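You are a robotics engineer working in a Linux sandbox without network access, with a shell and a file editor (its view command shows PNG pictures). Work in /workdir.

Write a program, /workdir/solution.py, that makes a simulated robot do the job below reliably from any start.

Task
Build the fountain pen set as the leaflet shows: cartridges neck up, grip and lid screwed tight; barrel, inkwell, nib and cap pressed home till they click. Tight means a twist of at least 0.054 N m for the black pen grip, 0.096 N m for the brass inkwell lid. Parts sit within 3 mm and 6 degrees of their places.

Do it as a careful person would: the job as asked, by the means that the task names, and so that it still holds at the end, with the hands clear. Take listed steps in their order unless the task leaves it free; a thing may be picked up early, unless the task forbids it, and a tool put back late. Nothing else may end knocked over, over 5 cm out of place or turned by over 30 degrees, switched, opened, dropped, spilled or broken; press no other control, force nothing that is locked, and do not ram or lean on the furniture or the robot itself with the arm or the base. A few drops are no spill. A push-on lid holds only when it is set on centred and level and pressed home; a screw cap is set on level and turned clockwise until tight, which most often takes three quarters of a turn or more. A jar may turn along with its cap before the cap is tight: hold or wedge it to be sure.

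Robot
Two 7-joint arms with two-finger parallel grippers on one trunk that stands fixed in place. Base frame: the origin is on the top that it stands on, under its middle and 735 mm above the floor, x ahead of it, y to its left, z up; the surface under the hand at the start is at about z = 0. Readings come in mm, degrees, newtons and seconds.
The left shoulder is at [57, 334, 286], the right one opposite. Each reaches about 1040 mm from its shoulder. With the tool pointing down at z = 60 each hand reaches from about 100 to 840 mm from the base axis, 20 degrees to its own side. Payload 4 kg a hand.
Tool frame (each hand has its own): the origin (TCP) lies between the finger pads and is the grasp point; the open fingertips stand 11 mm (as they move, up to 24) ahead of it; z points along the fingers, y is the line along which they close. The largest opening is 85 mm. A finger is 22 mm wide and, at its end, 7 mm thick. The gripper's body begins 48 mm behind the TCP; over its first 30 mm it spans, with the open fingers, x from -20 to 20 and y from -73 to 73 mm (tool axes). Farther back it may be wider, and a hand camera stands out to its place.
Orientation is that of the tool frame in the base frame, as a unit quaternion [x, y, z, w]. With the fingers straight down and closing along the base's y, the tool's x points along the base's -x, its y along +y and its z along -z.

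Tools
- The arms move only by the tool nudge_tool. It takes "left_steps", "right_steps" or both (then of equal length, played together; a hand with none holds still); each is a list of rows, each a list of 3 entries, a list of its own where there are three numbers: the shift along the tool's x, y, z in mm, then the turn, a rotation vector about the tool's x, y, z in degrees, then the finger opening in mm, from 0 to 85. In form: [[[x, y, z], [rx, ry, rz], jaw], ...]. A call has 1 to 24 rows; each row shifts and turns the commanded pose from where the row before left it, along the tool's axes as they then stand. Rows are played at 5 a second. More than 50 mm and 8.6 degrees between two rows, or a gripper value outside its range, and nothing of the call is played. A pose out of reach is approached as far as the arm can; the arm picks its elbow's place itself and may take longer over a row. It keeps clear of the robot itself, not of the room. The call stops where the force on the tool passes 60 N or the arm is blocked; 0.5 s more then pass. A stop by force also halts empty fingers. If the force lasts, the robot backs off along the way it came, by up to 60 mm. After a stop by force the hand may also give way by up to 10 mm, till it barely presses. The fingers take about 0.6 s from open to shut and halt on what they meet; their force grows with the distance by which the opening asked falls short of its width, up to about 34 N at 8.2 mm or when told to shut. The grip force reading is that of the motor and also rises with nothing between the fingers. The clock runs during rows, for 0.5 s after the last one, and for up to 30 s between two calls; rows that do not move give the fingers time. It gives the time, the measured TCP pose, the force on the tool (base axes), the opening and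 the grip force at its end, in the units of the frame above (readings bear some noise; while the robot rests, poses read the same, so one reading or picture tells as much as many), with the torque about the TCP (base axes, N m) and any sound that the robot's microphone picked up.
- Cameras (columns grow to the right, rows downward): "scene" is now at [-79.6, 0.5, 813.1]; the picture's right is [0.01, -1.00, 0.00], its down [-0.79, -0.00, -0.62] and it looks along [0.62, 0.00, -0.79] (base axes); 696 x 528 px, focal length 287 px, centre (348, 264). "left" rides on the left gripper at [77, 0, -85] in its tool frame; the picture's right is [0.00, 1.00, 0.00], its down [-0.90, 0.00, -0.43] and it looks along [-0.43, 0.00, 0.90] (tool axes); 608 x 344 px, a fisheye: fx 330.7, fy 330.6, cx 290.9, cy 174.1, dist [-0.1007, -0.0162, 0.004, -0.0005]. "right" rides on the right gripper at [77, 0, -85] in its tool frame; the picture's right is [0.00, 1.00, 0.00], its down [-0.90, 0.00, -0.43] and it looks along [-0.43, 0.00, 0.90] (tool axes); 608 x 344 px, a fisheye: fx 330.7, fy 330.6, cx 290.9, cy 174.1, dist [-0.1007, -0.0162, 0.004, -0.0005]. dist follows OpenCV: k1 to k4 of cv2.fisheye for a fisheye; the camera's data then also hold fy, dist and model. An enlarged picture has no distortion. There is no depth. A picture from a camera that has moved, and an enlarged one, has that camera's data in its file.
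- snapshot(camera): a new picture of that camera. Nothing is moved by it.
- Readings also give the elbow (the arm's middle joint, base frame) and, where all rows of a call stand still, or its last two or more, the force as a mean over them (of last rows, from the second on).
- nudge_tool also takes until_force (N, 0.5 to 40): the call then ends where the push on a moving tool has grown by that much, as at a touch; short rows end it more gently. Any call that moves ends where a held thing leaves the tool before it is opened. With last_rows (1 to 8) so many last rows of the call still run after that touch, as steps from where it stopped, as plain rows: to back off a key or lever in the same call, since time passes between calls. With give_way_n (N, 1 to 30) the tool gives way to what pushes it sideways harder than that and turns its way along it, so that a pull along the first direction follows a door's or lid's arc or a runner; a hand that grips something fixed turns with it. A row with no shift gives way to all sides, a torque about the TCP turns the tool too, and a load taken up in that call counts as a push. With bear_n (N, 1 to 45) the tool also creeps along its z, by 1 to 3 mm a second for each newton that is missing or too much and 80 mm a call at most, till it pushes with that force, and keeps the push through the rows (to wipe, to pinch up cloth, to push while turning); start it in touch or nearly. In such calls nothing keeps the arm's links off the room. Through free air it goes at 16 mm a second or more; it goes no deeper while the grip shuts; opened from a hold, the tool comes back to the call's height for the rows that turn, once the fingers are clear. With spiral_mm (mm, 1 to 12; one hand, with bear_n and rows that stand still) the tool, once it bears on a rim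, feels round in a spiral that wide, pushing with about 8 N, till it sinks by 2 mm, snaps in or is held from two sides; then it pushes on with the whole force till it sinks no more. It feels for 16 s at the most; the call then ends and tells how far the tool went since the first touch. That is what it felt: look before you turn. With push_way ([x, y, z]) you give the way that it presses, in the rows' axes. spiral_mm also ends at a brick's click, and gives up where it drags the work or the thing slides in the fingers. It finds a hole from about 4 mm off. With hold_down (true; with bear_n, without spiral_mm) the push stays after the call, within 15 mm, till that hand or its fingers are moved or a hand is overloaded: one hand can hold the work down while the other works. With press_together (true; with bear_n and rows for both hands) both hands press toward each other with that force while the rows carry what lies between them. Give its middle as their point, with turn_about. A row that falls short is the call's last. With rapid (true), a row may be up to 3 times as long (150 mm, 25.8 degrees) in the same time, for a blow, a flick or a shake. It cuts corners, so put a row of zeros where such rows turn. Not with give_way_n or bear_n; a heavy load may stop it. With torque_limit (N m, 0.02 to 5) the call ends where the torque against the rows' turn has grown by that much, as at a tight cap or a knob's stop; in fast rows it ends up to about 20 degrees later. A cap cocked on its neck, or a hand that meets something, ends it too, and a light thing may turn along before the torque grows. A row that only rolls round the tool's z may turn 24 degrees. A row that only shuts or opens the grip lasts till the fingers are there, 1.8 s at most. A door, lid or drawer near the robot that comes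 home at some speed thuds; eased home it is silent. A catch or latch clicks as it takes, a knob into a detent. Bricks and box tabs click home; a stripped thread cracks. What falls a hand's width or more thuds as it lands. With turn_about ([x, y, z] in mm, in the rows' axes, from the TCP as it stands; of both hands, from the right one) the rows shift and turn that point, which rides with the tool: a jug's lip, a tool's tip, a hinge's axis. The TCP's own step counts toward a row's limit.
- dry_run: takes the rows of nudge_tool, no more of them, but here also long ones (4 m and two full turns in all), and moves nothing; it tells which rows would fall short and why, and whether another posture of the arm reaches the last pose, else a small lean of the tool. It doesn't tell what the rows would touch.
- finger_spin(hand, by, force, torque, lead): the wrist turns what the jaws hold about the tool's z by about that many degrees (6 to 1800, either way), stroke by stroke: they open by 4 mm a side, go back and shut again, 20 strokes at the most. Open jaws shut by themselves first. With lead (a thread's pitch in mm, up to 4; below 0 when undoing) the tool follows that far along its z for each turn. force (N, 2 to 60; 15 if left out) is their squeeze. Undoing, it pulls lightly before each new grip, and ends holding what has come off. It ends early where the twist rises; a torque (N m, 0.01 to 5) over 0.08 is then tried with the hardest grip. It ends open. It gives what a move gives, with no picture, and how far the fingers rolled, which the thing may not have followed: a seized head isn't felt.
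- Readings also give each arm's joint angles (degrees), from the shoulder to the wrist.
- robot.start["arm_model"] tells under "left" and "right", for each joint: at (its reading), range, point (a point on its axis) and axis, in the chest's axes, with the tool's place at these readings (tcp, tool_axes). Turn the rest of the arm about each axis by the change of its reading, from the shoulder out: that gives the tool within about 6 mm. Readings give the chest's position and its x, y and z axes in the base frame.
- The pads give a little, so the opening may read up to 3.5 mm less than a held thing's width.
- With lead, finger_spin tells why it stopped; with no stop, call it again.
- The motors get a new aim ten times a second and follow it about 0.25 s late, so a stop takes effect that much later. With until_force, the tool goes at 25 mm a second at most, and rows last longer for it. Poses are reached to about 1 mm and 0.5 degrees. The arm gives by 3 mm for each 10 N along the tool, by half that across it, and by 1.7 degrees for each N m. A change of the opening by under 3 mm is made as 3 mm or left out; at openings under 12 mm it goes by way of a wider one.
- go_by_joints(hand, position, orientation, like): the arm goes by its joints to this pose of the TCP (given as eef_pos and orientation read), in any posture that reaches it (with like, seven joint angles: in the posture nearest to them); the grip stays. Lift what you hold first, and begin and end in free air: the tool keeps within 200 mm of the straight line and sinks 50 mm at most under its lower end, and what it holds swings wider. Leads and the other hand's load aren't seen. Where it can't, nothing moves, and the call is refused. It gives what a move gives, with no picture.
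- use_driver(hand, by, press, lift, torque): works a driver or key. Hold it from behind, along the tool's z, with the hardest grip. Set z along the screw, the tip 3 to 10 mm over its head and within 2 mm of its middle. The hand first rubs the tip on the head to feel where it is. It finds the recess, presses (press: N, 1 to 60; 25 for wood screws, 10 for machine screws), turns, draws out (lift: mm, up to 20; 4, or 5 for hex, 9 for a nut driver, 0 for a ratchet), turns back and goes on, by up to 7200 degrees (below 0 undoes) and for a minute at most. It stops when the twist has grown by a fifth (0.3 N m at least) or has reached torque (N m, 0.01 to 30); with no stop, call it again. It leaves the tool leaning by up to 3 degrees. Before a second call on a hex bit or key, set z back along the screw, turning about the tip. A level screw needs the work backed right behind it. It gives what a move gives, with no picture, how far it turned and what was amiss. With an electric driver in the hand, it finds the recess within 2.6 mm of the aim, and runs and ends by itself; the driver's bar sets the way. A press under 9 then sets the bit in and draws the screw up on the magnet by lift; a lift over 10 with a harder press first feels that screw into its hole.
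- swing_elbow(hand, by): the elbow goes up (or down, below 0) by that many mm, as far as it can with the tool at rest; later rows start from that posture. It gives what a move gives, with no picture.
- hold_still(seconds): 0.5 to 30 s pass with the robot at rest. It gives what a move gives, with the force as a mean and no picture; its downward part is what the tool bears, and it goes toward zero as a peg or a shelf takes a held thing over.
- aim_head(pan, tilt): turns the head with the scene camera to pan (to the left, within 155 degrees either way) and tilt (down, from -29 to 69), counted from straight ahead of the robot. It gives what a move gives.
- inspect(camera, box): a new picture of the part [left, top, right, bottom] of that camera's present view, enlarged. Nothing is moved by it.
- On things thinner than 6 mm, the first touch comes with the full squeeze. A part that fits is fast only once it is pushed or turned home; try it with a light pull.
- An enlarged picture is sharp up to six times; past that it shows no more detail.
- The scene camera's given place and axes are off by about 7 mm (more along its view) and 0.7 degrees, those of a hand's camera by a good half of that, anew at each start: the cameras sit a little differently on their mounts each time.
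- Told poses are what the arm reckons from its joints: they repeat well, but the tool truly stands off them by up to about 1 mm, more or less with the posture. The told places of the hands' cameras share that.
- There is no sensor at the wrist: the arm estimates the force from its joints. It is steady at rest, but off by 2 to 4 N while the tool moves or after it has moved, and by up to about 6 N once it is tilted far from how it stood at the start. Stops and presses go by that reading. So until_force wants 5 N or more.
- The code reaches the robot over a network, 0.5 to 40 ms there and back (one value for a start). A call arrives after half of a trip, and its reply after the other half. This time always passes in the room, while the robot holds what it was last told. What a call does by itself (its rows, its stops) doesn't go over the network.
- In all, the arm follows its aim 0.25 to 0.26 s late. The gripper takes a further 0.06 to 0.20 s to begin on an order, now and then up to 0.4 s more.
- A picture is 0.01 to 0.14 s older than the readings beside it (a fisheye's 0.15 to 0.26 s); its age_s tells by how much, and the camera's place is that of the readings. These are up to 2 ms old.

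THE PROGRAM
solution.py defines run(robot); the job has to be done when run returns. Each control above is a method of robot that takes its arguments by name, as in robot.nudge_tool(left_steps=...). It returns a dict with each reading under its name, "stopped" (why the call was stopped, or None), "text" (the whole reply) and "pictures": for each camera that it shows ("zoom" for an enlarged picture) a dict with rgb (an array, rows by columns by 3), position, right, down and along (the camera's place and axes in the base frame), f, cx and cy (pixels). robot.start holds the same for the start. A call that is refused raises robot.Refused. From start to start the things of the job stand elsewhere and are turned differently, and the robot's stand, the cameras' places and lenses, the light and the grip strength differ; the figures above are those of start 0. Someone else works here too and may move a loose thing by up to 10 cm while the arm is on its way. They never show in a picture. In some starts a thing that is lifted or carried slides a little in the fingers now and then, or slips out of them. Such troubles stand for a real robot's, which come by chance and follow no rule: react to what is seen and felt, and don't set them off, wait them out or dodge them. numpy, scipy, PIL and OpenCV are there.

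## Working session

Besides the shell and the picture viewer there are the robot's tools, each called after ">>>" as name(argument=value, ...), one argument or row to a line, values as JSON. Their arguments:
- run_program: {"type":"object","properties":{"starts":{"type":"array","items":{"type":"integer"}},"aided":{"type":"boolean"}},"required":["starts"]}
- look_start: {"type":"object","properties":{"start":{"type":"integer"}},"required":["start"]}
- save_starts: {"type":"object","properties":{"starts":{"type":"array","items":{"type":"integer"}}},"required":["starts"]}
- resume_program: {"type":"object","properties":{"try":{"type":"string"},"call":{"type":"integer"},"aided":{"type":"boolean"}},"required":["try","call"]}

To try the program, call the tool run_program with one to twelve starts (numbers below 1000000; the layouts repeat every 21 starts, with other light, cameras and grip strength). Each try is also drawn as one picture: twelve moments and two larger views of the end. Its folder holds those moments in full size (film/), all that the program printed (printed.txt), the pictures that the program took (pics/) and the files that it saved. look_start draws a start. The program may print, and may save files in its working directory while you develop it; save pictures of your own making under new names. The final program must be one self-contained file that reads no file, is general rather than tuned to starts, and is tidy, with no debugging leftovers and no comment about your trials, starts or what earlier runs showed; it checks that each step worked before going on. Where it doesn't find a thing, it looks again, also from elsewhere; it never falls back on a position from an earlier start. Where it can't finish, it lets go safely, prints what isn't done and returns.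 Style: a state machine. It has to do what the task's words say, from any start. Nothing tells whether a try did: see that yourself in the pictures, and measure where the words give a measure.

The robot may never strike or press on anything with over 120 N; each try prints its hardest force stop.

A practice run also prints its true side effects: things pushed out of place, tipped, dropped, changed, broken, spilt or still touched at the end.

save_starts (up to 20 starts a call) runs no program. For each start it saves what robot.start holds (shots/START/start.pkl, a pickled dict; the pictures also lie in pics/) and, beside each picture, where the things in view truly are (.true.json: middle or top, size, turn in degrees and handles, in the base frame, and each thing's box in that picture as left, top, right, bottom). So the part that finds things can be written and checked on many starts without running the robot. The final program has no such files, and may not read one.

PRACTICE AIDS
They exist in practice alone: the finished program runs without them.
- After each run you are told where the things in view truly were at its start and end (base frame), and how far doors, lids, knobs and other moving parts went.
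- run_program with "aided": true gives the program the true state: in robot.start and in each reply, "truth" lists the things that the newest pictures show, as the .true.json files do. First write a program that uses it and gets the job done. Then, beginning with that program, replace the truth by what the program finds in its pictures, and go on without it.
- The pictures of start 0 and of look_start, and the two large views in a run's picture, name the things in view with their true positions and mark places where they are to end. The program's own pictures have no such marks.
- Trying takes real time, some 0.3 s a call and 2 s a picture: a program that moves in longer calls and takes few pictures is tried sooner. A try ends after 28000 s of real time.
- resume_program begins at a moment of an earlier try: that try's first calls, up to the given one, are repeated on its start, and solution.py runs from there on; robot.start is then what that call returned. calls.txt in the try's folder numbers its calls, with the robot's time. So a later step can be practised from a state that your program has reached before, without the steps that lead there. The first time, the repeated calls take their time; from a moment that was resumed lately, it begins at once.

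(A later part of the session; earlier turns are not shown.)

```bash
cd /workdir && cat dev/src/1_*.py dev/src/2_*.py dev/src/3_*.py
```

```text
"""Builds the fountain pen set in the order of its leaflet.

Lengths are in mm, angles in degrees, forces in N and twists in N m.
"""
import copy
import enum
import functools
import itertools
from dataclasses import dataclass, replace

import cv2
import numpy as np
from scipy.optimize import least_squares
from scipy.spatial.transform import Rotation

# ---------------------------------------------------------------- geometry

X, Y, Z = np.eye(3)


def vec(*values):
    return np.array(values, float)


def unit(v):
    return v / np.linalg.norm(v, axis=-1, keepdims=True)


def wrap(angle, period=360.0):
    return (angle + period / 2) % period - period / 2


def rot(rotvec):
    return Rotation.from_rotvec(rotvec, degrees=True).as_matrix()


def rotvec_of(axes):
    return Rotation.from_matrix(axes).as_rotvec(degrees=True)


def bearing(v):
    return float(np.degrees(np.arctan2(v[1], v[0])))


def level(angle):
    """The level unit vector of a bearing."""
    return rot(angle * Z)[:, 0]


def turn_between(a, b):
    """The rotation vector of the shortest turn from direction a to direction b."""
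    normal = np.cross(a, b)
    size = np.linalg.norm(normal)
    return normal * np.degrees(np.arctan2(size, a @ b)) / max(size, 1e-9)


class Pose:
    """A frame: its origin, and its axes as the columns of a matrix."""

    def __init__(self, origin=(0, 0, 0), axes=np.eye(3)):
        self.origin, self.axes = np.array(origin, float), np.array(axes, float)

    def __matmul__(self, other):
        return Pose(self.place(other.origin), self.axes @ other.axes)

    def place(self, points):
        return np.asarray(points, float) @ self.axes.T + self.origin

    def local(self, points):
        return (np.asarray(points, float) - self.origin) @ self.axes

    def inverse(self):
        return Pose(-self.origin @ self.axes, self.axes.T)

    def spun(self, angle):
        """The same frame, turned about its own z."""
        return Pose(self.origin, self.axes @ rot(angle * Z))

    def shifted(self, by):
        return Pose(self.origin + by, self.axes)

    def at_height(self, z):
        return self.shifted((z - self.origin[2]) * Z)

    def turned(self, rotvec, about=None):
        about = self.origin if about is None else about
        return Pose(about + rot(rotvec) @ (self.origin - about), rot(rotvec) @ self.axes)

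    @property
    def yaw(self):
        return bearing(self.axes[:, 0])

    @property
    def tilt(self):
        return float(np.degrees(np.arccos(np.clip(self.axes[2, 2], -1, 1))))


def apart(a, b):
    """The distance and the angle between two poses."""
    return np.linalg.norm(a.origin - b.origin), np.linalg.norm(rotvec_of(a.axes.T @ b.axes))


def near(a, b, distance, angle):
    return bool(np.all(np.less(apart(a, b), (distance, angle))))


def upright(origin, yaw=0.0):
    return Pose(origin, rot(yaw * Z))


def lying(origin, toward):
    """A frame with its z level along a bearing and its x straight down."""
    return Pose(origin, np.column_stack([-Z, np.cross(level(toward), -Z), level(toward)]))


def pointing_down(origin, heading, lean=(0, 0, 0)):
    """A tool pose with its camera toward a heading, leant by a rotation vector."""
    return Pose(origin, rot(lean) @ rot(heading * Z) @ np.diag([1.0, -1.0, -1.0]))


def heading_and_lean(tool):
    lean = turn_between(-Z, tool.axes[:, 2])
    return bearing(rot(-lean) @ tool.axes[:, 0]), lean


class Setback(Exception):
    """A step didn't work out and has to be taken up again."""


# ------------------------------------------------------------------ shapes

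BOARD_TOP = 9.0


class Solid:
    """A convex body between two outlines, given counter-clockwise, at two heights."""

    def __init__(self, material, heights, foot, top=None):
        self.material, self.smooth = material, len(foot) > 8
        self.foot, self.top = (np.column_stack([outline, np.full(len(foot), z)])
                               for outline, z in zip((foot, foot if top is None else top), heights))
        self.sides = unit(np.cross(np.roll(self.foot, -1, 0) - self.foot, self.top - self.foot))
        self.normals = np.vstack([self.sides, -Z, Z])
        self.offsets = np.r_[(self.sides * self.foot).sum(1), -heights[0], heights[1]]

    @property
    def corners(self):
        return np.vstack([self.foot, self.top])

    def hides(self, points, eye):
        depth = self.offsets - 0.1 - points @ self.normals.T
        rate = (eye - points) @ self.normals.T + 1e-9
        enter = np.where(rate < 0, depth / rate, 0).max(1)
        leave = np.where(rate > 0, depth / rate, 1).min(1)
        return enter < leave

    def edges(self, eye, spacing):
        """Points on the rims and on those sides that show as lines, with the lines' directions."""
        facing = ((eye - self.foot) * self.sides).sum(1) > 0
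        shown = facing != np.roll(facing, 1) if self.smooth else facing | np.roll(facing, 1)
        starts = np.vstack([self.foot, self.top, self.foot[shown]])
        spans = np.vstack([np.roll(self.foot, -1, 0), np.roll(self.top, -1, 0), self.top[shown]]) - starts
        ends = np.r_[0, np.cumsum(np.linalg.norm(spans, axis=1))]
        line, share = np.divmod(np.interp(np.arange(spacing / 2, ends[-1], spacing), ends, np.arange(len(ends))), 1)
        line = line.astype(int)
        return starts[line] + share[:, None] * spans[line], unit(spans[line])

    def skin(self, spacing):
        """Points spread over the whole surface."""
        count = len(self.foot)
        around = np.r_[0, np.cumsum(np.linalg.norm(np.roll(self.foot, -1, 0) - self.foot, axis=1))]
        along = np.arange(spacing / 2, around[-1], spacing)
        foot, top = (np.column_stack([np.interp(along, around, ring[np.arange(count + 1) % count, k]) for k in range(3)])
                     for ring in (self.foot, self.top))
        levels = round((top[0, 2] - foot[0, 2]) / spacing + 0.3)
        points = [foot + (k + 0.5) / levels * (top - foot) for k in range(levels)]
        for ring in (self.foot, self.top):
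            low, high = ring.min(0), ring.max(0)
            cells = np.maximum(np.round((high - low) / spacing), 1)
            grid = low + (np.indices(cells.astype(int)).reshape(3, -1).T + 0.5) * (high - low) / cells
            points.append(grid[(grid @ self.normals.T < self.offsets + 1e-6).all(1)])
        return np.vstack(points)


def circle(radius, at=(0, 0), corners=36, first=0.0):
    angles = np.radians(first + np.arange(corners) * 360 / corners)
    return radius * np.column_stack([np.cos(angles), np.sin(angles)]) + at


def hexagon(flats):
    return circle(flats / np.sqrt(3), corners=6, first=30)


def oblong(half_x, half_y, at=(0, 0)):
    return vec((1, 1), (-1, 1), (-1, -1), (1, -1)) * (half_x, half_y) + at


def rod(material, heights, radius, top_radius=None, at=(0, 0)):
    return Solid(material, heights, circle(radius, at), circle(top_radius or radius, at))


def mouth(height, outline, material="hole"):
    """The opening of a hole, as a thin patch on the face that it is sunk in."""
    return Solid(material, (height - 0.15, height + 0.15), outline)


class Shape:
    """A thing made of solids, with its foot at z = 0; `grain` is the spacing of its sample points."""

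    def __init__(self, grain, *solids):
        self.grain, self.solids = grain, solids
        self.corners = np.vstack([solid.corners for solid in solids])
        self.length = float(np.round(self.corners[:, 2].max()))
        self.span = np.ptp(self.corners, axis=0).max()
        skins = [solid.skin(2 * grain) for solid in solids]
        self.skin = np.vstack(skins)
        self.materials = np.repeat([solid.material for solid in solids], [len(skin) for skin in skins])

    def hides(self, points, eye):
        middle = self.length / 2 * Z
        rays = unit(eye - points)
        near = np.linalg.norm(np.cross(middle - points, rays), axis=1) < np.linalg.norm(self.corners - middle, axis=1).max()
        hidden = np.zeros(len(points), bool)
        if near.any():
            hidden[near] = np.any([solid.hides(points[near], eye) for solid in self.solids], 0)
        return hidden

    def edges(self, eye):
        points, directions = map(np.vstack, zip(*(solid.edges(eye, self.grain) for solid in self.solids)))
        shown = ~self.hides(points, eye)
        return points[shown], directions[shown]


class Group:
    """Shapes that keep their poses to one another."""

    def __init__(self, members):
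        self.members = list(members)
        self.corners = np.vstack([pose.place(shape.corners) for shape, pose in self.members])
        self.length, self.span = self.corners[:, 2].max(), np.ptp(self.corners, axis=0).max()
        self.skin = np.vstack([pose.place(shape.skin) for shape, pose in self.members])
        self.materials = np.concatenate([shape.materials for shape, _ in self.members])

    def hides(self, points, eye):
        return np.any([shape.hides(pose.local(points), pose.local(eye)) for shape, pose in self.members], 0)

    def edges(self, eye):
        lines = [(pose, *shape.edges(pose.local(eye))) for shape, pose in self.members]
        points = np.vstack([pose.place(points) for pose, points, _ in lines])
        shown = ~self.hides(points, eye)
        return points[shown], np.vstack([directions @ pose.axes.T for pose, _, directions in lines])[shown]


class Rims:
    """The edges of a shape that run across its axis; they alone tell where it is along that axis."""

    def __init__(self, shape):
        self.shape, self.length = shape, shape.length

    def edges(self, eye):
        points, directions = self.shape.edges(eye)
        across = np.abs(directions[:, 2]) < 0.1
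        return points[across], directions[across]


class Wire:
    """Lines that always show and black spots between them, each with its mirror image in y."""

    length = 0.0

    def __init__(self, lines, spots):
        ends = np.vstack([vec(*lines), vec(*lines) * (1, -1, 1)])
        self.points = np.vstack([np.linspace(a, b, 12) for a, b in ends])
        self.directions = np.repeat(unit(ends[:, 1] - ends[:, 0]), 12, 0)
        self.skin = np.vstack([spots, vec(*spots) * (1, -1, 1)])
        self.materials = np.full(len(self.skin), "hole")

    def hides(self, points, eye):
        return np.zeros(len(points), bool)

    def edges(self, eye):
        return self.points, self.directions


BARREL = Shape(1.2, Solid("peach", (0, 70), hexagon(15)), mouth(70, circle(5.5)))
CARTRIDGE = Shape(0.8, rod("blue", (0, 63.5), 3.68), rod("pale", (63.5, 69), 3.68, 2.3), rod("pale", (69, 73), 2.3))
GRIP = Shape(0.7, mouth(0, circle(3.9)), rod("black", (0, 6.9), 4.95), rod("brass", (6.9, 12), 7.2),
             rod("black", (12, 31), 5.8), rod("black", (31, 35), 5.8, 5.1), mouth(35, circle(3.3)))
NIB = Shape(0.5, rod("black", (0, 10), 3.0), rod("brass", (10, 17), 4.2), rod("black", (17, 29), 2.4, 1.0, (0, 0.4)),
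            Solid("brass", (17, 23.3), oblong(2.4, 0.25, (0, -0.9)), oblong(3.2, 0.25, (0, -0.9))),
            Solid("brass", (23.3, 33.6), oblong(3.2, 0.25, (0, -0.9)), oblong(0.1, 0.25, (0, -0.9))))
CAP = Shape(1.0, mouth(0, circle(6.6)), rod("brass", (1, 4.9), 8.25), rod("peach", (0, 52.1), 8.1),
            rod("peach", (52.1, 53.6), 8.1, 6.6))
CLIP = Shape(0.6, Solid("dull brass", (14.5, 48), oblong(0.45, 1.3, (9.5, 0))))
INKWELL = Shape(1.5, Solid("blue", (0, 31), oblong(21, 21)), rod("brass", (31, 40), 13), mouth(40, circle(8.9)))
LID = Shape(1.2, mouth(0, circle(13.5), "brass"), rod("brass", (0, 11.1), 16), rod("brass", (11.1, 13), 15.1, 0.1))
STAND = Shape(2.0, Solid("green", (0, 21), oblong(92, 42)), mouth(21, oblong(22, 22, (-58, 0)), "green"),
              rod("brass", (21, 24), 16), rod("brass", (24, 48), 12), mouth(48, hexagon(15.3)),
              *(rod("brass", (21, 42), 6, at=(58, y)) for y in (-17.8, 17.8)),
              *(mouth(42, circle(4.2, (58, y))) for y in (-17.8, 17.8)))
BOARD = Shape(8.0, Solid("cream", (-BOARD_TOP, 0), oblong(380, 150)))
PEN_RACK = Shape(2.5, Solid("wood", (0, 14), oblong(80, 20)), mouth(14, circle(6)))
CARTRIDGE_RACK = Shape(2.5, Solid("wood", (0, 14), oblong(70, 20)))
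PEG = Shape(1.0, rod("wood", (0, 11.5), 5.1))
LEAFLET = Shape(8.0, Solid("cream", (0, 265), oblong(210, 96), oblong(210, 1)))

OPEN_HAND = Wire(lines=[((9.4, 43.65, 9.82), (9.4, 48.65, 9.82)), ((7, 42.65, 11), (-7, 42.65, 11)),
                        ((-10.9, 42.65, 6), (-10.9, 42.65, -24)), ((-10.9, 42.95, -26.3), (-10.9, 44.95, -26.3)),
                        ((10.9, 44.65, -26.3), (10.9, 47.15, -26.3)), ((10.9, 44.23, 6), (10.9, 44.23, -22)),
                        ((10.9, 49.32, 7), (10.9, 49.32, -12)), ((10.68, 8.4, -48.76), (10.68, 14.7, -48.76)),
                        ((10.68, 1.56, -50.45), (10.68, 7.04, -48.97)), ((10.68, 15.26, -49.3), (10.68, 15.26, -51.3))],
                 spots=[(x, 42.65, z) for x in (-8, 0, 8) for z in (-22, -8, 7)])


def fingertip(opening):
    """How far the fingertips stand ahead of the TCP."""
    return float(np.interp(opening, [0, 20, 32, 40, 50, 60, 72, 85], [24.2, 24.1, 23.4, 22.5, 21, 18.8, 15.5, 11]))


def hand_boxes(opening):
    """The hand as boxes in the tool frame, each as its spans in x, y and z; the fingers come first."""
    inner, tip = opening / 2, fingertip(opening)
    finger = [((-11, 11), (inner, inner + 6.7), (tip - 37.4, tip)),
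              ((-7.5, 7.5), (inner + 6.7, inner + 13), (-20, tip - 6)),
              ((-14, 14), (inner + 5, inner + 34), (-40, tip - 42))]
    mirrored = [(xs, (-ys[1], -ys[0]), zs) for xs, ys, zs in finger]
    return finger + mirrored + [
        ((-20, 20), (-74, 74), (-80, -44)), ((-20, 20), (-42, 42), (-140, -80)), ((-30, 30), (-31, 31), (-140, -80)),
        ((-38, 38), (-20, 20), (-140, -80)), ((-55, -30), (-15, 15), (-120, -84)), ((37, 99), (-14, 14), (-122, -83)),
        ((-47, 80), (-47, 47), (-200, -140))]


def finger_shapes(opening):
    return Shape(20.0, *(Solid("black", zs, oblong(np.ptp(xs) / 2, np.ptp(ys) / 2, (np.mean(xs), np.mean(ys))))
                         for xs, ys, zs in hand_boxes(opening)[:6]))


# ------------------------------------------------------------------ vision

# A material's logarithmic brightness, redness and blueness, against the board's.
TONES = {
    "cream": ((-0.5, 0.5), (-0.06, 0.02), (-0.03, 0.12)),
    "wood": ((-0.8, 0.2), (0.12, 0.21), (-0.38, -0.18)),
    "peach": ((-1.0, 0.3), (0.24, 0.45), (-0.32, -0.05)),
    "brass": ((-1.5, 0.6), (0.05, 0.38), (-1.6, -0.45)),
    "dull brass": ((-2.5, 0.6), (0.05, 0.26), (-1.6, -0.28)),
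    "blue": ((-1.8, 0.0), (-0.6, 0.2), (0.25, 1.3)),
    "green": ((-1.4, 0.3), (-0.45, -0.09), (-0.1, 0.12)),
    "black": ((-3.5, -1.0), (-0.08, 0.18), (-0.25, 0.15)),
    "hole": ((-4.0, -0.9), (-2.0, 2.0), (-2.0, 2.0)),
    "pale": ((-0.5, 0.4), (-0.1, 0.02), (0.09, 0.25)),
}
TONE_SLACK = vec(0.3, 0.04, 0.08)
EDGE_WEIGHTS = vec(1.0, 3.0, 1.5)
UNSURE = 0.4  # the score of a thing that is hidden
SEEN = 0.5    # the least score of a thing that shows
NO_SHIFT = np.zeros((1, 3))


def tones_of(rgb):
    red, green, blue = np.moveaxis(np.log(rgb.astype(np.float32) + 6), -1, 0)
    return np.stack([green, red - green, blue - green], -1)


def sample(image, pixels):
    flat = pixels.reshape(-1, pixels.shape[-2], 2).astype(np.float32)
    return cv2.remap(image, flat, None, cv2.INTER_LINEAR).reshape(pixels.shape[:-1] + image.shape[2:])


def thinned(rows, count):
    return rows[np.linspace(0, len(rows) - 1, min(count, len(rows))).astype(int)]


class Picture:
    """An enlarged picture, with its camera's pose and what hides things from it."""

    def __init__(self, shot, camera, board_tone=(0, 0, 0), screens=()):
        self.camera, self.screens = camera, list(screens)
        self.focal, self.centre = shot["f"], vec(shot["cx"], shot["cy"]) - 0.5
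        self.size = vec(*shot["rgb"].shape[1::-1])
        self.tones = cv2.GaussianBlur(tones_of(shot["rgb"]), (0, 0), 0.8) - np.float32(board_tone)
        self.maps = {}

    def project(self, points):
        seen = self.camera.local(points)
        return self.centre + self.focal * seen[..., :2] / np.maximum(seen[..., 2:], 1)

    def lift(self, pixel, height):
        """The point at a given height that shows at a pixel."""
        ray = self.camera.axes @ np.r_[(pixel - self.centre) / self.focal, 1]
        return self.camera.origin + ray * (height - self.camera.origin[2]) / ray[2]

    def scale(self, point):
        """Pixels for each mm."""
        return self.focal / self.camera.local(point)[2]

    def inset(self, point):
        """How far inside the picture's border a point shows, in pixels."""
        pixel = self.project(point)
        return min(*pixel, *(self.size - pixel))

    def screened(self, things, point, radius):
        """The same picture, with those of the things as screens that may hide something near a point."""
        picture = copy.copy(self)
        picture.screens = list(self.screens)
        for shape, pose in things:
            pixels = (self.project(pose.place(shape.corners)) - self.project(point)) / self.scale(point)
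            if shape is not BOARD and np.all(pixels.min(0) < radius) and np.all(pixels.max(0) > -radius):
                picture.screens.append((shape, pose))
        return picture

    def shows(self, points):
        pixels = self.project(points)
        shown = ((pixels > 2) & (pixels < self.size - 3)).all(-1)
        for shape, pose in self.screens:
            shown &= ~shape.hides(pose.local(points), pose.local(self.camera.origin))
        return shown

    def likeness(self, material):
        """From 0 to 1 for each pixel: how well its colour goes with a material."""
        if material not in self.maps:
            low, high = np.float32(TONES[material]).T
            beyond = np.maximum(np.maximum(low - self.tones, self.tones - high), 0) / np.float32(TONE_SLACK)
            self.maps[material] = np.exp(-(beyond ** 2).sum(-1))
        return self.maps[material]

    def patches(self, material, things, near):
        """The area and middle pixel of each patch of a material where no known thing shows in that colour."""
        scale = self.scale(near)
        mask = (cv2.GaussianBlur(self.likeness(material), (0, 0), scale) > 0.5).astype(np.uint8)
        for shape, pose in [*self.screens, *things]:
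            for solid in shape.solids:
                if solid.material in (material, "hole") or shape is LEAFLET:
                    hull = cv2.convexHull(np.clip(self.project(pose.place(solid.corners)), -9999, 9999).astype(np.int32))
                    cv2.fillConvexPoly(mask, hull, 0)
                    cv2.polylines(mask, [hull], True, 0, round(5 * scale) + 1)
        _, _, stats, middles = cv2.connectedComponentsWithStats(mask)
        return [(area, middle) for area, middle in zip(stats[1:, cv2.CC_STAT_AREA] / scale ** 2, middles[1:]) if area > 15]

    def tone_at(self, points):
        return np.median(sample(self.tones, self.project(points[self.shows(points)])), 0)

    def lines(self, blur):
        """For each pixel, the doubled angle of the edge there as a vector up to 1 long."""
        blur = round(max(blur, 0.8), 1)
        if blur not in self.maps:
            soft = cv2.GaussianBlur(self.tones * np.float32(EDGE_WEIGHTS), (0, 0), blur)
            down, right = (blur * slope for slope in np.gradient(soft, axis=(0, 1)))
            power = (right ** 2 + down ** 2).sum(-1, keepdims=True) + 0.06 ** 2
            self.maps[blur] = np.stack([(right ** 2 - down ** 2).sum(-1), 2 * (right * down).sum(-1)], -1) / power
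        return self.maps[blur]

    def outline(self, shape, pose):
        """The shape's edge points that show, in its own frame, and the edges' normals in the picture."""
        points, directions = shape.edges(pose.local(self.camera.origin))
        shown = self.shows(pose.place(points))
        points, directions = points[shown], directions[shown]
        along = unit(self.project(pose.place(points + 0.1 * directions)) - self.project(pose.place(points)) + 1e-9)
        return points, along[:, ::-1] * (1, -1)

    def edge_scores(self, shape, pose, shifts=NO_SHIFT, blur=0.5):
        """Up to 1 for each shift of the pose: how well the shape's edges show there."""
        points, normals = (thinned(rows, max(80000 // len(shifts), 150)) for rows in self.outline(shape, pose))
        if len(points) < 10:
            return np.zeros(len(shifts))
        doubled = np.column_stack([normals[:, 0] ** 2 - normals[:, 1] ** 2, 2 * normals.prod(1)])
        found = sample(self.lines(blur * self.scale(pose.origin)), self.project(pose.place(points) + shifts[:, None]))
        return (found * doubled).sum(-1).mean(1)

    def scores(self, shape, pose, shifts=NO_SHIFT, blur=0.5, enough=0.7):
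        """Up to 1 for each shift of the pose: how well the shape's edges and colours show there.

        The score tends to UNSURE if less than the share `enough` of the shape is in view.
        """
        skin, materials = (thinned(rows, max(160000 // len(shifts), 300)) for rows in (shape.skin, shape.materials))
        facing = ~shape.hides(skin, pose.local(self.camera.origin))
        shown = facing & self.shows(pose.place(skin))
        if shown.sum() < 5:
            return np.zeros(len(shifts))
        colours, weights = [], []
        for material in sorted(set(materials[shown])):
            spots = pose.place(skin[shown & (materials == material)])
            colours.append(sample(self.likeness(material), self.project(spots + shifts[:, None])).mean(1))
            weights.append(np.sqrt(len(spots)))
        both = (self.edge_scores(shape, pose, shifts, blur) + np.average(colours, 0, weights)) / 2
        return UNSURE + min(1.0, shown.sum() / facing.sum() / enough) * (both - UNSURE)

    def bears_out(self, shape, pose):
        """The score of a thing where it is expected; for that, a small part of it in view will do."""
        return self.scores(shape, pose, enough=0.1)[0]

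    def crossings(self, pixels, normals, reach):
        """For each pixel, the offset along its normal to the clearest edge near it, and that edge's weight."""
        steps = np.linspace(-reach - 1, reach + 1, int(4 * reach) + 5)
        rows = sample(self.tones, pixels[:, None] + steps[:, None] * normals[:, None]) * EDGE_WEIGHTS
        slope = np.linalg.norm(rows[:, 2:] - rows[:, :-2], axis=-1)
        steps = steps[1:-1]
        peaks = (slope[:, 1:-1] >= slope[:, :-2]) & (slope[:, 1:-1] > slope[:, 2:])
        merit = peaks * slope[:, 1:-1] / (slope[:, 1:-1] + 0.1) * np.exp(-(steps[1:-1] / reach) ** 2)
        best = merit.argmax(1)
        before, at, after = (slope[np.arange(len(best)), best + k] for k in range(3))
        between = (before - after) / (2 * np.minimum(before - 2 * at + after, -1e-6))
        return steps[best + 1] + np.clip(between, -1, 1) * (steps[1] - steps[0]), merit.max(1)

    def gauge(self, shape, pose, reach, about):
        """Pairs the shape's edges with the picture's; returns a function that tells how badly another pose fits these."""
        points, normals = self.outline(shape, pose)
        if len(points) < 20:
            return lambda other: np.zeros(0)
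        pixels, reach = self.project(pose.place(points)), max(reach * self.scale(about), 1.5)
        offsets, weights = self.crossings(pixels, normals, reach)

        def misfit(other):
            gaps = (((self.project(other.place(points)) - pixels) * normals).sum(1) - offsets) / (0.25 * reach)
            return np.sign(gaps) * np.sqrt(weights * np.log1p(gaps ** 2) * 60 / len(gaps))

        return misfit


class Views:
    """Pictures from different sides that are judged together."""

    def __init__(self, pictures):
        self.pictures = list(pictures)

    def scores(self, *arguments):
        return np.mean([picture.scores(*arguments) for picture in self.pictures], 0)

    def gauge(self, *arguments):
        misfits = [picture.gauge(*arguments) for picture in self.pictures]
        return lambda other: np.concatenate([misfit(other) for misfit in misfits])


def line(reach, step, direction):
    return np.arange(-(reach // step), reach // step + 1)[:, None] * step * direction


def disc(reach, step, plane=(X, Y)):
    shifts = (line(reach, step, plane[0])[:, None] + line(reach, step, plane[1])).reshape(-1, 3)
    return shifts[np.linalg.norm(shifts, axis=1) <= reach]


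def ball(reach, step):
    shifts = (disc(reach, step)[:, None] + line(reach, step, Z)).reshape(-1, 3)
    return shifts[np.linalg.norm(shifts, axis=1) <= reach]


def search(picture, shape, poses, shifts):
    """The best of the poses, each tried at all the shifts, and its score."""
    blur = 0.6 * np.linalg.norm(np.diff(shifts, axis=0), axis=1).min()
    tried = [(picture.scores(shape, pose, shifts, blur), pose) for pose in poses]
    scores, pose = max(tried, key=lambda entry: entry[0].max())
    return pose.shifted(shifts[scores.argmax()]), scores.max()


def refine(picture, shape, start, give, frame=np.eye(3), reaches=(2.0, 1.2, 0.7, 0.5), about=None):
    """Fits the shape's edges to the picture's.

    `give` tells how far the pose may leave its start: along the frame's three axes, then round them.
    """
    about = start.place(shape.length / 2 * Z) if about is None else about

    def moved(change):
        return start.turned(frame @ (change[3:] * give[3:]), about).shifted(frame @ (change[:3] * give[:3]))

    change = np.zeros(6)
    for reach in reaches:
        misfit = picture.gauge(shape, moved(change), reach, about)
        change = least_squares(lambda trial: np.r_[misfit(moved(trial)), trial], change, method="lm", max_nfev=60).x
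    return moved(change)
```

```bash
cd /workdir && cat dev/src/5_*.py dev/src/6_*.py
```

```text
# ------------------------------------------------------------------- world

@dataclass(frozen=True)
class Kind:
    """What is known of a loose thing."""
    shape: Shape
    colour: str             # the material that gives it away
    symmetry: float         # the turn after which it is the same again; 0 if it is round
    width: float = 0.0      # between the pads, held from above
    pinch: float = 0.0      # the height of the fingertips on it, held from above
    headings: tuple = ()    # where the hand's camera may be, seen from it
    waist: float = 0.0      # the height on it of the pads' middle, held crosswise

    @property
    def area(self):
        """About how large it shows."""
        return 0.7 * np.sort(np.ptp(self.shape.corners, axis=0))[1:].prod()

    @property
    def banks(self):
        """How far the hand may lean to the side to grasp it where it lies."""
        return (0,) if 0 < self.symmetry < 360 else (0, 10, -10)


ALL_ROUND = tuple(range(0, 360, 15))
CAP_FACET = 30  # the cap has twelve flats, and only keeps its roll between the pads on two of them
KINDS = {
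    "stand": Kind(STAND, "green", 360),
    "inkwell": Kind(INKWELL, "blue", 90, 42.0, 14.0, (0, 90, 180, 270), 0.0),
    "lid": Kind(LID, "brass", 0, 32.0, 3.5, ALL_ROUND, -6.0),
    "barrel": Kind(BARREL, "peach", 60, 15.0, 36.0, (30, 90, 150, 210, 270, 330), 18.0),
    "cap": Kind(CAP, "peach", 360, 16.2, 22.0, (0, CAP_FACET, -CAP_FACET), 1.0),
    "grip": Kind(GRIP, "black", 0, 11.6, 19.0, ALL_ROUND, 3.0),
    "cartridge": Kind(CARTRIDGE, "blue", 0, 7.4, 38.0, ALL_ROUND, 21.0),
    "nib": Kind(NIB, "brass", 360, 8.4, 12.0, ALL_ROUND, -3.0),
}
FIXTURES = {
    "board": (BOARD, Pose()),
    "pen rack": (PEN_RACK, Pose((-125, 70, 0))),
    "cartridge rack": (CARTRIDGE_RACK, Pose((202, -70, 0))),
    "peg": (PEG, Pose((-260.4, 14.8, 0))),
}
RACKED = {"barrel": (-70, 70, 0), "nib": (-180, 70, 4),
          "cartridge 1": (157, -70, 0), "cartridge 2": (202, -70, 0), "cartridge 3": (247, -70, 0)}
LOOSE = ["stand", "inkwell", "lid", "barrel", "cap", "grip", "cartridge 1", "cartridge 2", "cartridge 3", "nib"]


def kind_of(name):
    return KINDS[name.split()[0]]


def middle_of(shape, pose):
    return pose.place(shape.length / 2 * Z)


@dataclass
class Hold:
    """A part in a hand, with its pose in the tool's frame."""
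    arm: Arm
    name: str
    part: Pose
    aside: bool = False  # it is only held to be set down where there is more room
    setbacks: int = 0

    @property
    def slant(self):
        """The angle between the part's axis and the hand's: 0 if its top is toward the hand."""
        return 180 - self.part.tilt


class Relief:
    """The height of what stands on the table, cell by cell."""

    CELL, CORNER, SIZE = 2.0, vec(-100, -800), (500, 800)

    def __init__(self, things):
        self.heights, self.widened = np.zeros(self.SIZE, np.float32), {}
        for shape, pose in things:
            for solid in shape.solids:
                cells = self.cells(pose.place(solid.corners))
                area = tuple(slice(low, high + 1) for low, high in zip(cells.min(0), cells.max(0)))
                spots = np.moveaxis(np.mgrid[area], 0, -1) * self.CELL + self.CORNER
                normals = solid.normals @ pose.axes.T
                limits = (solid.offsets + normals @ pose.origin - spots @ normals[:, :2].T) / (normals[:, 2] + 1e-9)
                top = limits[..., normals[:, 2] > -1e-9].min(-1)
                bottom = limits[..., normals[:, 2] <= -1e-9].max(-1)
                self.heights[area] = np.maximum(self.heights[area], np.where(top > bottom, top, 0))

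    def cells(self, points):
        return np.clip(np.round((points[..., :2] - self.CORNER) / self.CELL).astype(int), 0, np.array(self.SIZE) - 1)

    def under(self, points, margin=0):
        """The greatest height within the margin of each point; the least, if the margin is below 0."""
        if margin not in self.widened:
            across = 2 * round(abs(margin) / self.CELL) + 1
            kernel = cv2.getStructuringElement(cv2.MORPH_ELLIPSE, (across, across))
            self.widened[margin] = (cv2.dilate if margin > 0 else cv2.erode)(self.heights, kernel)
        cells = self.cells(points)
        return self.widened[margin][cells[..., 0], cells[..., 1]]


class World:
    """Where things are: fixtures and loose things in the base frame, built-in parts in the stand's."""

    def __init__(self):
        self.fixed, self.loose, self.built = {}, {}, {}
        self.last_relief = None, None

    def lay_board(self, board, leaflet):
        self.fixed = {name: (shape, board @ pose) for name, (shape, pose) in FIXTURES.items()}
        self.fixed["leaflet"] = (LEAFLET, leaflet)
        self.loose = {name: board @ Pose(spot) for name, spot in RACKED.items() if name not in self.built}

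    @property
    def board(self):
        return self.fixed["board"][1]

    @property
    def stand(self):
        return self.loose["stand"]

    def shape(self, name):
        if name == "stand":
            return Group([(STAND, Pose()), *((kind_of(part).shape, pose) for part, pose in self.built.items())])
        return kind_of(name).shape

    def things(self, without=()):
        poses = dict(self.loose)
        if "stand" in poses and "stand" not in without:
            poses.update({name: self.stand @ pose for name, pose in self.built.items()})
        things = {**self.fixed, **{name: (kind_of(name).shape, pose) for name, pose in poses.items()}}
        return [thing for name, thing in things.items() if name not in without]

    def racked(self, name):
        return name in RACKED and name in self.loose and near(self.loose[name], self.board @ Pose(RACKED[name]), 5, 20)

    def column(self, spot):
        """The parts that are built in at a spot of the stand, from the bottom up."""
        return [name for name, pose in self.built.items() if np.allclose(pose.origin[:2], spot)]

    def top_at(self, spot):
        return self.stand.origin[2] + max(self.built[name].origin[2] + kind_of(name).shape.length for name in self.column(spot))

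    def relief(self, without=()):
        things = self.things(without)
        key = [pose.origin.tolist() + pose.axes.tolist() for _, pose in things]
        if key != self.last_relief[0]:
            self.last_relief = key, Relief(things)
        return self.last_relief[1]


# -------------------------------------------------------------------- eyes

MOUNT = Pose((76.9, -0.1, -84.45), rot(-25.5 * Y) @ np.column_stack([Y, -X, Z]))
SCENERY = Group(FIXTURES.values())
ANGULAR = ("stand", "inkwell", "barrel")
FAINT = 0.35   # the least score of a lead
LIKELY = 0.55  # the least score of a thing newly found from afar
SURE = 0.6     # a score that needs no second look
AT_REST = vec(5, 5, 0, 0, 0, 5)  # how far a fit may move a thing that rests on something


@dataclass
class Fit:
    pose: Pose
    score: float


def best_fit(fits):
    return max(fits, key=lambda fit: fit.score, default=Fit(Pose(), 0.0))


def camera_of(shot):
    axes = np.column_stack([shot["right"], shot["down"], shot["along"]])
    return Pose(shot["position"], Rotation.from_matrix(axes).as_matrix())


def grid(xs, ys, zs):
    return vec(*itertools.product(xs, ys, zs))


def around(point, radius):
    return point + radius * unit(grid((-1, 0, 1), (-1, 0, 1), (-1, 0, 1)) + 1e-9)


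def resting_poses(name, floor, picture, pixel):
    """Lists of poses on a floor with the thing's middle at a pixel: standing, lying and upside down."""
    kind = kind_of(name)
    turns = np.arange(0, kind.symmetry, 12) if name in ANGULAR else [0]
    standing = [rot(turn * Z) for turn in turns]
    level_axes = [lying((0, 0, 0), toward).axes for toward in range(0, 360, 12)]
    attitudes = [standing] if name == "stand" else [standing, level_axes, [axes @ rot(180 * X) for axes in standing]]

    def resting(axes):
        middle = axes @ (kind.shape.length / 2 * Z)
        height = floor - (kind.shape.corners @ axes.T)[:, 2].min() + middle[2]
        return Pose(picture.lift(pixel, height) - middle, axes)

    return [[resting(axes) for axes in attitude] for attitude in attitudes]


def every_attitude(name, middle):
    """Poses of a part with its middle at a point, and its axis spread evenly over all directions."""
    kind, count = kind_of(name), 200
    axes = [rot(137.5 * k * Z) @ rot(np.degrees(np.arccos(1 - (2 * k + 1) / count)) * Y) for k in range(count)]
    return [Pose(middle - kind.shape.length / 2 * tilted[:, 2], tilted).spun(turn)
            for tilted in axes for turn in (np.arange(0, kind.symmetry, 22.5) if name == "inkwell" else [0])]


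def settled(picture, shape, pose, relief):
    """The pose of a lying thing that looks the same in the picture, but rests on what is under it."""
    slopes, spans = line(0.7, 0.01, 1.0), shape.skin[:, 2] - shape.length / 2
    for _ in range(2):
        skin, ends = pose.place(shape.skin), pose.place([0 * Z, shape.length * Z])
        rises = (relief.under(skin, -2) - skin[:, 2] - slopes * spans).max(1)
        heights = ends[:, 2] + rises.min() + slopes[rises.argmin()] * shape.length * vec(-0.5, 0.5)
        foot, top = map(picture.lift, picture.project(ends), heights)
        pose = pose.turned(turn_between(pose.axes[:, 2], top - foot), ends.mean(0)).shifted((foot + top) / 2 - ends.mean(0))
    return pose


def with_roll_seen(picture, name, pose):
    """The part's pose, turned about its axis to where the cap's clip or the nib's blade shows."""
    if name not in ("cap", "nib"):
        return pose
    if name == "cap":
        picture = picture.screened([(CAP, pose)], pose.origin, 100)
    mark = CLIP if name == "cap" else NIB
    fit = best_fit(Fit(pose.spun(turn), picture.scores(mark, pose.spun(turn), blur=0.3)[0] - min(abs(turn) / 900, 0.1))
                   for turn in range(-180, 180, 4))
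    if fit.score < LIKELY:
        away = bearing(-pose.local(picture.camera.origin))
        return pose if abs(away) < 70 else pose.spun(away)
    return refine(picture, mark, fit.pose, vec(0, 0, 0, 0, 0, 5), pose.axes, reaches=(0.5, 0.4))


class Eyes:
    """Takes pictures, finds things in them and keeps the world up to date."""

    def __init__(self, link, world):
        self.link, self.world = link, world
        self.lenses = link.readings["pictures"]
        self.mounts = {"left": MOUNT, "right": MOUNT}
        self.tones = dict.fromkeys(self.lenses, (0, 0, 0))
        self.head = Pose()
        self.leads = {}    # for each missing thing, fits that are worth a close look
        self.refuted = []  # finds that a close look didn't bear out

    def zoom(self, name, camera, points):
        """An enlarged shot of the part of a camera's view that takes in the points."""
        lens, seen = self.lenses[name], camera.local(points)
        off = np.linalg.norm(seen[:, :2], axis=1, keepdims=True) + 1e-9
        angles = np.arctan2(off, seen[:, 2:])
        pixels = (lens["cx"], lens["cy"]) + lens["f"] * seen[:, :2] / off * (np.tan(angles) if name == "scene" else angles)
        box = np.clip([pixels.min(0), pixels.max(0)], 0, lens["rgb"].shape[1::-1])
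        return self.link.call("inspect", camera=name, box=[int(side) for side in box.ravel()])["pictures"]["zoom"]

    def from_head(self, points):
        return Picture(self.zoom("scene", self.head, points), self.head, self.tones["scene"])

    def from_hand(self, arm, points):
        """A picture from a hand's camera; its data also give the best reading of the tool's pose."""
        self.link.call("hold_still", seconds=0.5)
        shot = self.zoom(arm.name, arm.tool @ MOUNT, points)
        arm.note(camera_of(shot) @ MOUNT.inverse())
        return Picture(shot, arm.tool @ self.mounts[arm.name], self.tones[arm.name], [(finger_shapes(arm.width), arm.tool)])

    def find_board(self):
        """Finds the board and the leaflet behind it with the head's camera."""
        self.link.call("aim_head", pan=0, tilt=62)
        self.link.call("hold_still", seconds=0.5)
        shot = self.link.call("snapshot", camera="scene")["pictures"]["scene"]
        self.head = camera_of(shot)
        ahead = vec(320, 0, BOARD_TOP)
        self.tones["scene"] = Picture(shot, self.head).tone_at(ahead + disc(90, 10))
        whole = Picture(shot, self.head, self.tones["scene"])
        board, _ = search(whole, SCENERY, [upright(ahead, yaw) for yaw in range(0, 360, 3)], disc(200, 10))
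        picture = self.from_head(board.place(grid((-420, 420), (-190, 190), (0,))))
        board, _ = search(picture, SCENERY, [board.spun(turn) for turn in (0, -1, 1, -2, 2)], disc(16, 2))
        seen = refine(picture, SCENERY, board, vec(10, 10, 10, 1, 1, 1), reaches=(8, 5, 3, 2))
        if picture.scores(SCENERY, seen, blur=1.5)[0] < SEEN:
            raise Setback("the board is not in sight")
        behind = board.at_height(0) @ Pose((0, 300, 0))
        leaflet, _ = search(whole, LEAFLET, [behind.spun(turn) for turn in range(-12, 13, 3)], disc(120, 5))
        self.world.lay_board(seen, leaflet)
        self.move_board(upright(seen.origin, seen.yaw).at_height(BOARD_TOP))

    def move_board(self, board):
        """Takes over a better pose of the board, and corrects the head camera's pose to agree with it."""
        change = board @ self.world.board.inverse()
        leaflet = change @ self.world.fixed["leaflet"][1]
        self.head = change @ self.head
        self.world.lay_board(board, upright(leaflet.origin, leaflet.yaw).at_height(0))

    def calibrate(self, arm, rack):
        """With the open hand over a rack: finds how the hand's camera sits and sees, and returns the rack's middle."""
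        shape, pose = self.world.fixed[rack]
        self.tones[arm.name] = (0, 0, 0)
        picture = self.from_hand(arm, around(pose.origin, 120))
        self.tones[arm.name] = picture.tone_at(pose.origin + disc(100, 5))
        picture.tones -= np.float32(self.tones[arm.name])

        fingers = Picture(self.zoom(arm.name, MOUNT, grid((-25, 25), (-55, 55), (-55, 25))), MOUNT, self.tones[arm.name])
        right, down, along = MOUNT.axes.T
        hand, score = search(fingers, OPEN_HAND, map(Pose, line(16, 1, along)), disc(11, 0.75, (right, down)))
        self.mounts[arm.name] = refine(fingers, OPEN_HAND, hand, vec(3, 3, 3, 0.6, 0.6, 0.6)).inverse() @ MOUNT
        picture.camera = arm.tool @ self.mounts[arm.name]

        picture = picture.screened([(kind_of(name).shape, part) for name, part in self.world.loose.items()], pose.origin, 120)
        pose, _ = search(picture, shape, [pose.spun(turn) for turn in (0, -2, 2)], disc(36, 2))
        pose = refine(picture, shape, pose, AT_REST, reaches=(3, 2, 1.2, 0.8))
        if min(score, picture.scores(shape, pose)[0]) < SEEN:
            raise Setback(f"the {arm.name} hand's camera doesn't see its fingers over the {rack}")
        return pose.origin

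    def survey(self, without=()):
        """Confirms the loose things where they were, and searches for the others."""
        board = self.world.board
        pictures = [self.from_head(board.place(grid((-30 * side, 520 * side), (-220, 230), (0,)))) for side in (-1, 1)]
        names = [name for name in LOOSE if name not in self.world.built and name not in without]
        for name in [name for name in names if name in self.world.loose and not self.world.racked(name)]:
            fit = self.match(name, pictures, [self.world.loose[name]], 4)
            if fit.score < SEEN or not near(fit.pose, self.world.loose[name], 3, 10):
                self.keep(name, self.second_look(name, fit))
        for name in [name for name in names if name not in self.world.loose]:
            self.keep(name, best_fit(self.second_look(name, fit) for fit in self.find(name, pictures)), LIKELY)

    def scan(self, arm, spot, names):
        """Searches for things round a spot with a hand's camera."""
        pictures = [self.from_hand(arm, around(spot + offset, 130)) for offset in grid((-90, 90), (-90, 90), (0,))]
        for name in names:
            self.keep(name, best_fit(self.find(name, pictures)), LIKELY)

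    def keep(self, name, fit, least=SEEN):
        """Takes a fit for the thing's pose if it is good enough, else as a lead. Tells whether it is good enough."""
        if fit.score < least:
            self.lose(name, fit)
            return False
        self.world.loose[name] = fit.pose
        return True

    def lose(self, name, lead):
        self.world.loose.pop(name, None)
        self.world.built.pop(name, None)
        if lead.score > FAINT:
            self.leads.setdefault(name, []).append(lead)

    def follow_lead(self, name):
        """The likeliest spot for a missing part; it and the leads close to it are struck off."""
        shape = kind_of(name).shape
        spot = middle_of(shape, best_fit(self.leads[name]).pose)
        self.leads[name] = [lead for lead in self.leads[name] if np.linalg.norm(middle_of(shape, lead.pose) - spot) > 15]
        return spot

    def doubted(self, name, fit):
        """A fit with less of a score if it is upside down, or lies where the thing was looked for in vain."""
        middle = middle_of(kind_of(name).shape, fit.pose)
        refutals = sum(other == name and np.linalg.norm(middle - spot) < 20 for other, spot in self.refuted)
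        return Fit(fit.pose, fit.score - 0.04 * (fit.pose.tilt > 150) - 0.08 * refutals)

    def second_look(self, name, fit):
        if fit.score >= SURE:
            return fit
        shape = self.world.shape(name)
        picture = self.from_head(around(middle_of(shape, fit.pose), shape.span / 2 + 60))
        return self.doubted(name, self.match(name, [picture], [fit.pose], 4))

    def match(self, name, pictures, poses, reach, expected=False):
        """The best fit of a resting thing near one of the poses, in the picture that shows most of it."""
        shape = self.world.shape(name)
        middle = middle_of(shape, poses[0])
        picture = max(pictures, key=lambda picture: picture.inset(middle))
        picture = picture.screened(self.world.things([name]), middle, shape.span / 2 + reach)
        pose, _ = search(picture, shape, poses, disc(reach, max(1.0, reach / 8)))
        lies = 30 < pose.tilt < 150
        if lies:
            pose = settled(picture, shape, pose, self.world.relief([name]))
        give = AT_REST * (1, 1, 1, 1, 1, lies or name in ANGULAR)
        if give[5]:
            pose, _ = search(picture, shape, [pose.turned(turn * Z, middle_of(shape, pose)) for turn in (0, -3, 3, -6, 6)],
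                             disc(3, 1))
        pose = refine(picture, shape, pose, give)
        return Fit(pose, picture.bears_out(shape, pose) if expected else picture.scores(shape, pose)[0])

    def find(self, name, pictures):
        """The likeliest fits of a thing, tried in all its ways of resting on the unexplained patches of its colour."""
        kind, relief, board = kind_of(name), self.world.relief(), self.world.board
        patches = [(abs(np.log(area / kind.area)), pixel, picture) for picture in pictures
                   for area, pixel in picture.patches(kind.colour, self.world.things(), board.origin)
                   if area < 4 * kind.area and np.all(np.abs(board.local(picture.lift(pixel, BOARD_TOP))[:2]) < (530, 270))]
        fits = []
        for _, pixel, picture in sorted(patches, key=lambda patch: patch[0])[:7]:
            floors = {round(float(relief.under(picture.lift(pixel, z)))) for z in (0, 15, 35)}
            for floor in [BOARD_TOP] if name == "stand" else [floor for floor in floors if floor < 35]:
                for poses in resting_poses(name, floor, picture, pixel):
                    fit = self.match(name, pictures, poses, 27 if name == "stand" else 12)
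                    skin = fit.pose.place(kind.shape.skin)
                    buried = np.mean(skin[:, 2] < relief.under(skin, -2) - 2)
                    if buried < 0.03:
                        fits.append(self.doubted(name, fit))
            if best_fit(fits).score >= SURE:
                return [best_fit(fits)]
        return sorted(fits, key=lambda fit: -fit.score)[:3]

    def fit_freely(self, name, pictures, spot):
        """The best fit of a part in any attitude near a spot, as the pictures show it from different sides."""
        shape = kind_of(name).shape
        rough = [Fit(*search(Views(pictures), shape, [pose], ball(24, 3))) for pose in every_attitude(name, spot)]
        views = Views(picture.screened(self.world.things([name]), spot, shape.span + 20) for picture in pictures)
        fits = []
        for fit in sorted(rough, key=lambda fit: -fit.score)[:8]:
            middle = middle_of(shape, fit.pose)
            pose, _ = search(views, shape, [fit.pose.turned(turn, middle) for turn in ball(9, 4.5)], ball(4, 1.3))
            if name in ANGULAR:
                pose, _ = search(views, shape, [pose.spun(turn) for turn in range(-30, 31, 6)], ball(2, 1))
            pose = refine(views, shape, pose, vec(2, 2, 2, 4, 4, 4 * (name in ANGULAR)), pose.axes)
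            if not any(other is shape and near(place, pose, 8, 360) for other, place in self.world.things([name])):
                fits.append(Fit(pose, views.scores(shape, pose)[0]))
        return best_fit(fits)

    def examine(self, name, pictures, spot):
        """Tells whether a part is near a spot, be it loose or sitting in its place on the stand."""
        fit, step = self.doubted(name, self.fit_freely(name, pictures, spot)), step_of(name)
        if fit.score < SEEN:
            self.refuted.append((name, spot))
            return False
        self.keep(name, Fit(with_roll_seen(pictures[0], name, fit.pose), fit.score))
        part = self.world.stand.inverse() @ fit.pose
        if np.linalg.norm(part.origin[:2] - step.spot) < 5 and part.tilt < 9 and part.origin[2] < step.entered + 1:
            del self.world.loose[name]
            self.world.built[name] = step.seat(part.origin[2])
        return True

    def sight(self, arm, name):
        """Looks closely at a loose part from the hand that is over it. Tells whether it rests there as expected."""
        shape, pose = self.world.shape(name), self.world.loose[name]
        picture = self.from_hand(arm, around(middle_of(shape, pose), shape.span / 2 + 22))
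        fit, racked = self.match(name, [picture], [pose], 12), self.world.racked(name)
        if not racked:
            flipped = self.match(name, [picture], [pose @ Pose(shape.length * Z, rot(180 * X))], 12)
            fit = flipped if flipped.score > fit.score + 0.03 else fit
            fit.pose = with_roll_seen(picture, name, fit.pose)
        return self.keep(name, fit, SEEN if racked else SURE)

    def in_hand(self, picture, hold):
        """Corrects the pose of a held part, which may have slid or swung between the pads; returns it in the base frame."""
        shape, tool = kind_of(hold.name).shape, hold.arm.tool
        pose, pads = tool @ hold.part, tool.place(12 * Z)
        slides = line(12, 0.5, pose.axes[:, 2])
        fits = []
        for turn in line(20, 1, 1.0).ravel():
            swung = pose.turned(turn * tool.axes[:, 1], pads)
            merits = picture.edge_scores(Rims(shape), swung, slides, 0.4) - 0.02 * np.hypot(np.linalg.norm(slides, axis=1), turn / 2)
            fits.append(Fit(swung.shifted(slides[merits.argmax()]), merits.max()))
        spin = 3 * (0 < kind_of(hold.name).symmetry < 360)
        pose = best_fit(fits).pose if not near(best_fit(fits).pose, pose, 2, 4) else pose
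        pose = refine(picture, shape, pose, vec(0.5, 0.7, 0.15, 0.5, 1.0, spin), tool.axes, (1.2, 0.7, 0.5), pads)
        if hold.name == "cap" and hold.slant < 45:
            pose = with_roll_seen(picture, "cap", pose)
            off_flat = wrap(bearing(pose.axes.T @ tool.axes[:, 1]), CAP_FACET)
            pose = pose.spun(off_flat / 2 if abs(off_flat) < 7 else 0)
        hold.part = tool.inverse() @ pose
        return pose

    def offered(self, taker, hold, offer):
        """Corrects the pose of a part that is held out to the taking hand, as that hand's camera sees it."""
        shape, pose = kind_of(hold.name).shape, offer @ hold.part
        middle = middle_of(shape, pose)
        picture = self.from_hand(taker, around(middle, shape.span / 2 + 15))
        picture = picture.screened([(finger_shapes(hold.arm.width), offer)], middle, 100)
        swung = [pose.turned(turn * offer.axes[:, 1], offer.place(20 * Z)) for turn in range(-18, 19, 3)]
        fits = []
        for poses, shifts, doubt in (([pose], disc(4, 0.75, picture.camera.axes.T[:2]), 0.0),
                                     (swung, disc(12, 1, offer.axes.T[::2]), 0.05)):
            found = refine(picture, shape, search(picture, shape, poses, shifts)[0], vec(1, 1, 1, 1.5, 1.5, 0), pose.axes)
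            fits.append(Fit(found, picture.bears_out(shape, found) - doubt))
        fit = best_fit(fits)
        if fit.score >= SEEN:
            hold.part = offer.inverse() @ (with_roll_seen(picture, "cap", fit.pose) if hold.name == "cap" else fit.pose)

    def host(self, picture, step):
        """Fits the stand, then the parts that the step's part goes on; returns the stand's frame as these have it."""
        if not self.keep("stand", self.match("stand", [picture], [self.world.stand], 10, expected=True)):
            raise Setback("the stand is no longer where it was")
        stand = self.world.stand
        under = [name for name in self.world.column(step.spot) if name != step.part][-2:]
        if not under:
            return stand
        column = Group((kind_of(name).shape, self.world.built[name]) for name in under)
        top = stand.place((*step.spot, column.length))
        picture = picture.screened(self.world.things(under), top, 80)
        pose, _ = search(picture, column, [stand], disc(4, 0.75))
        return refine(picture, column, pose, vec(2, 2, 0.1, 1, 1, 2), reaches=(1.2, 0.7, 0.5), about=top)

    def barrel_turn(self, arm, step):
        """How far the barrel under the step's part stands turned in its socket, counter-clockwise."""
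        barrel = self.world.built["barrel"]
        middle = middle_of(BARREL, self.world.stand @ barrel)
        picture = self.from_hand(arm, np.vstack([around(middle + 25 * Z, 45), around(middle - 25 * Z, 50)]))
        barrel = self.host(picture, step) @ barrel
        picture = picture.screened(self.world.things(["barrel"]), middle, 80)
        barrel = refine(picture, BARREL, barrel, vec(0.5, 0.5, 0.3, 0.5, 0.5, 8), reaches=(1.2, 0.7, 0.5, 0.4))
        return wrap(barrel.yaw - self.world.stand.yaw, 60)

    def seated(self, arm, step):
        """Looks at a part that was let go on the stand; returns its pose, or None if it isn't there."""
        shape, believed = kind_of(step.part).shape, self.world.built[step.part]
        middle = middle_of(shape, self.world.stand @ believed)
        picture = self.from_hand(arm, np.vstack([around(middle, shape.span / 2 + 10), around(middle - 30 * Z, 50)]))
        host = self.host(picture, step)
        picture = picture.screened(self.world.things([step.part]), middle, shape.span)
        heights = np.arange(step.home - 1, max(step.let_go, believed.origin[2]) + 8, 4)
        pose, _ = search(picture, shape, [host @ believed.at_height(z) for z in heights], line(2, 1, host.axes[:, 2]))
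        slides = line(5, 0.25, host.axes[:, 2])
        pose = pose.shifted(slides[picture.edge_scores(Rims(shape), pose, slides, 0.3).argmax()])
        pose = refine(picture, shape, pose, vec(0.3, 0.3, 0.5, 0.7, 0.7, 0), reaches=(1.2, 0.7, 0.5), about=pose.origin)
        if picture.bears_out(shape, pose) < SEEN:
            self.lose(step.part, Fit(host @ believed, SEEN))
            return None
        self.world.built[step.part] = believed.at_height(host.local(pose.origin)[2])
        return pose
```

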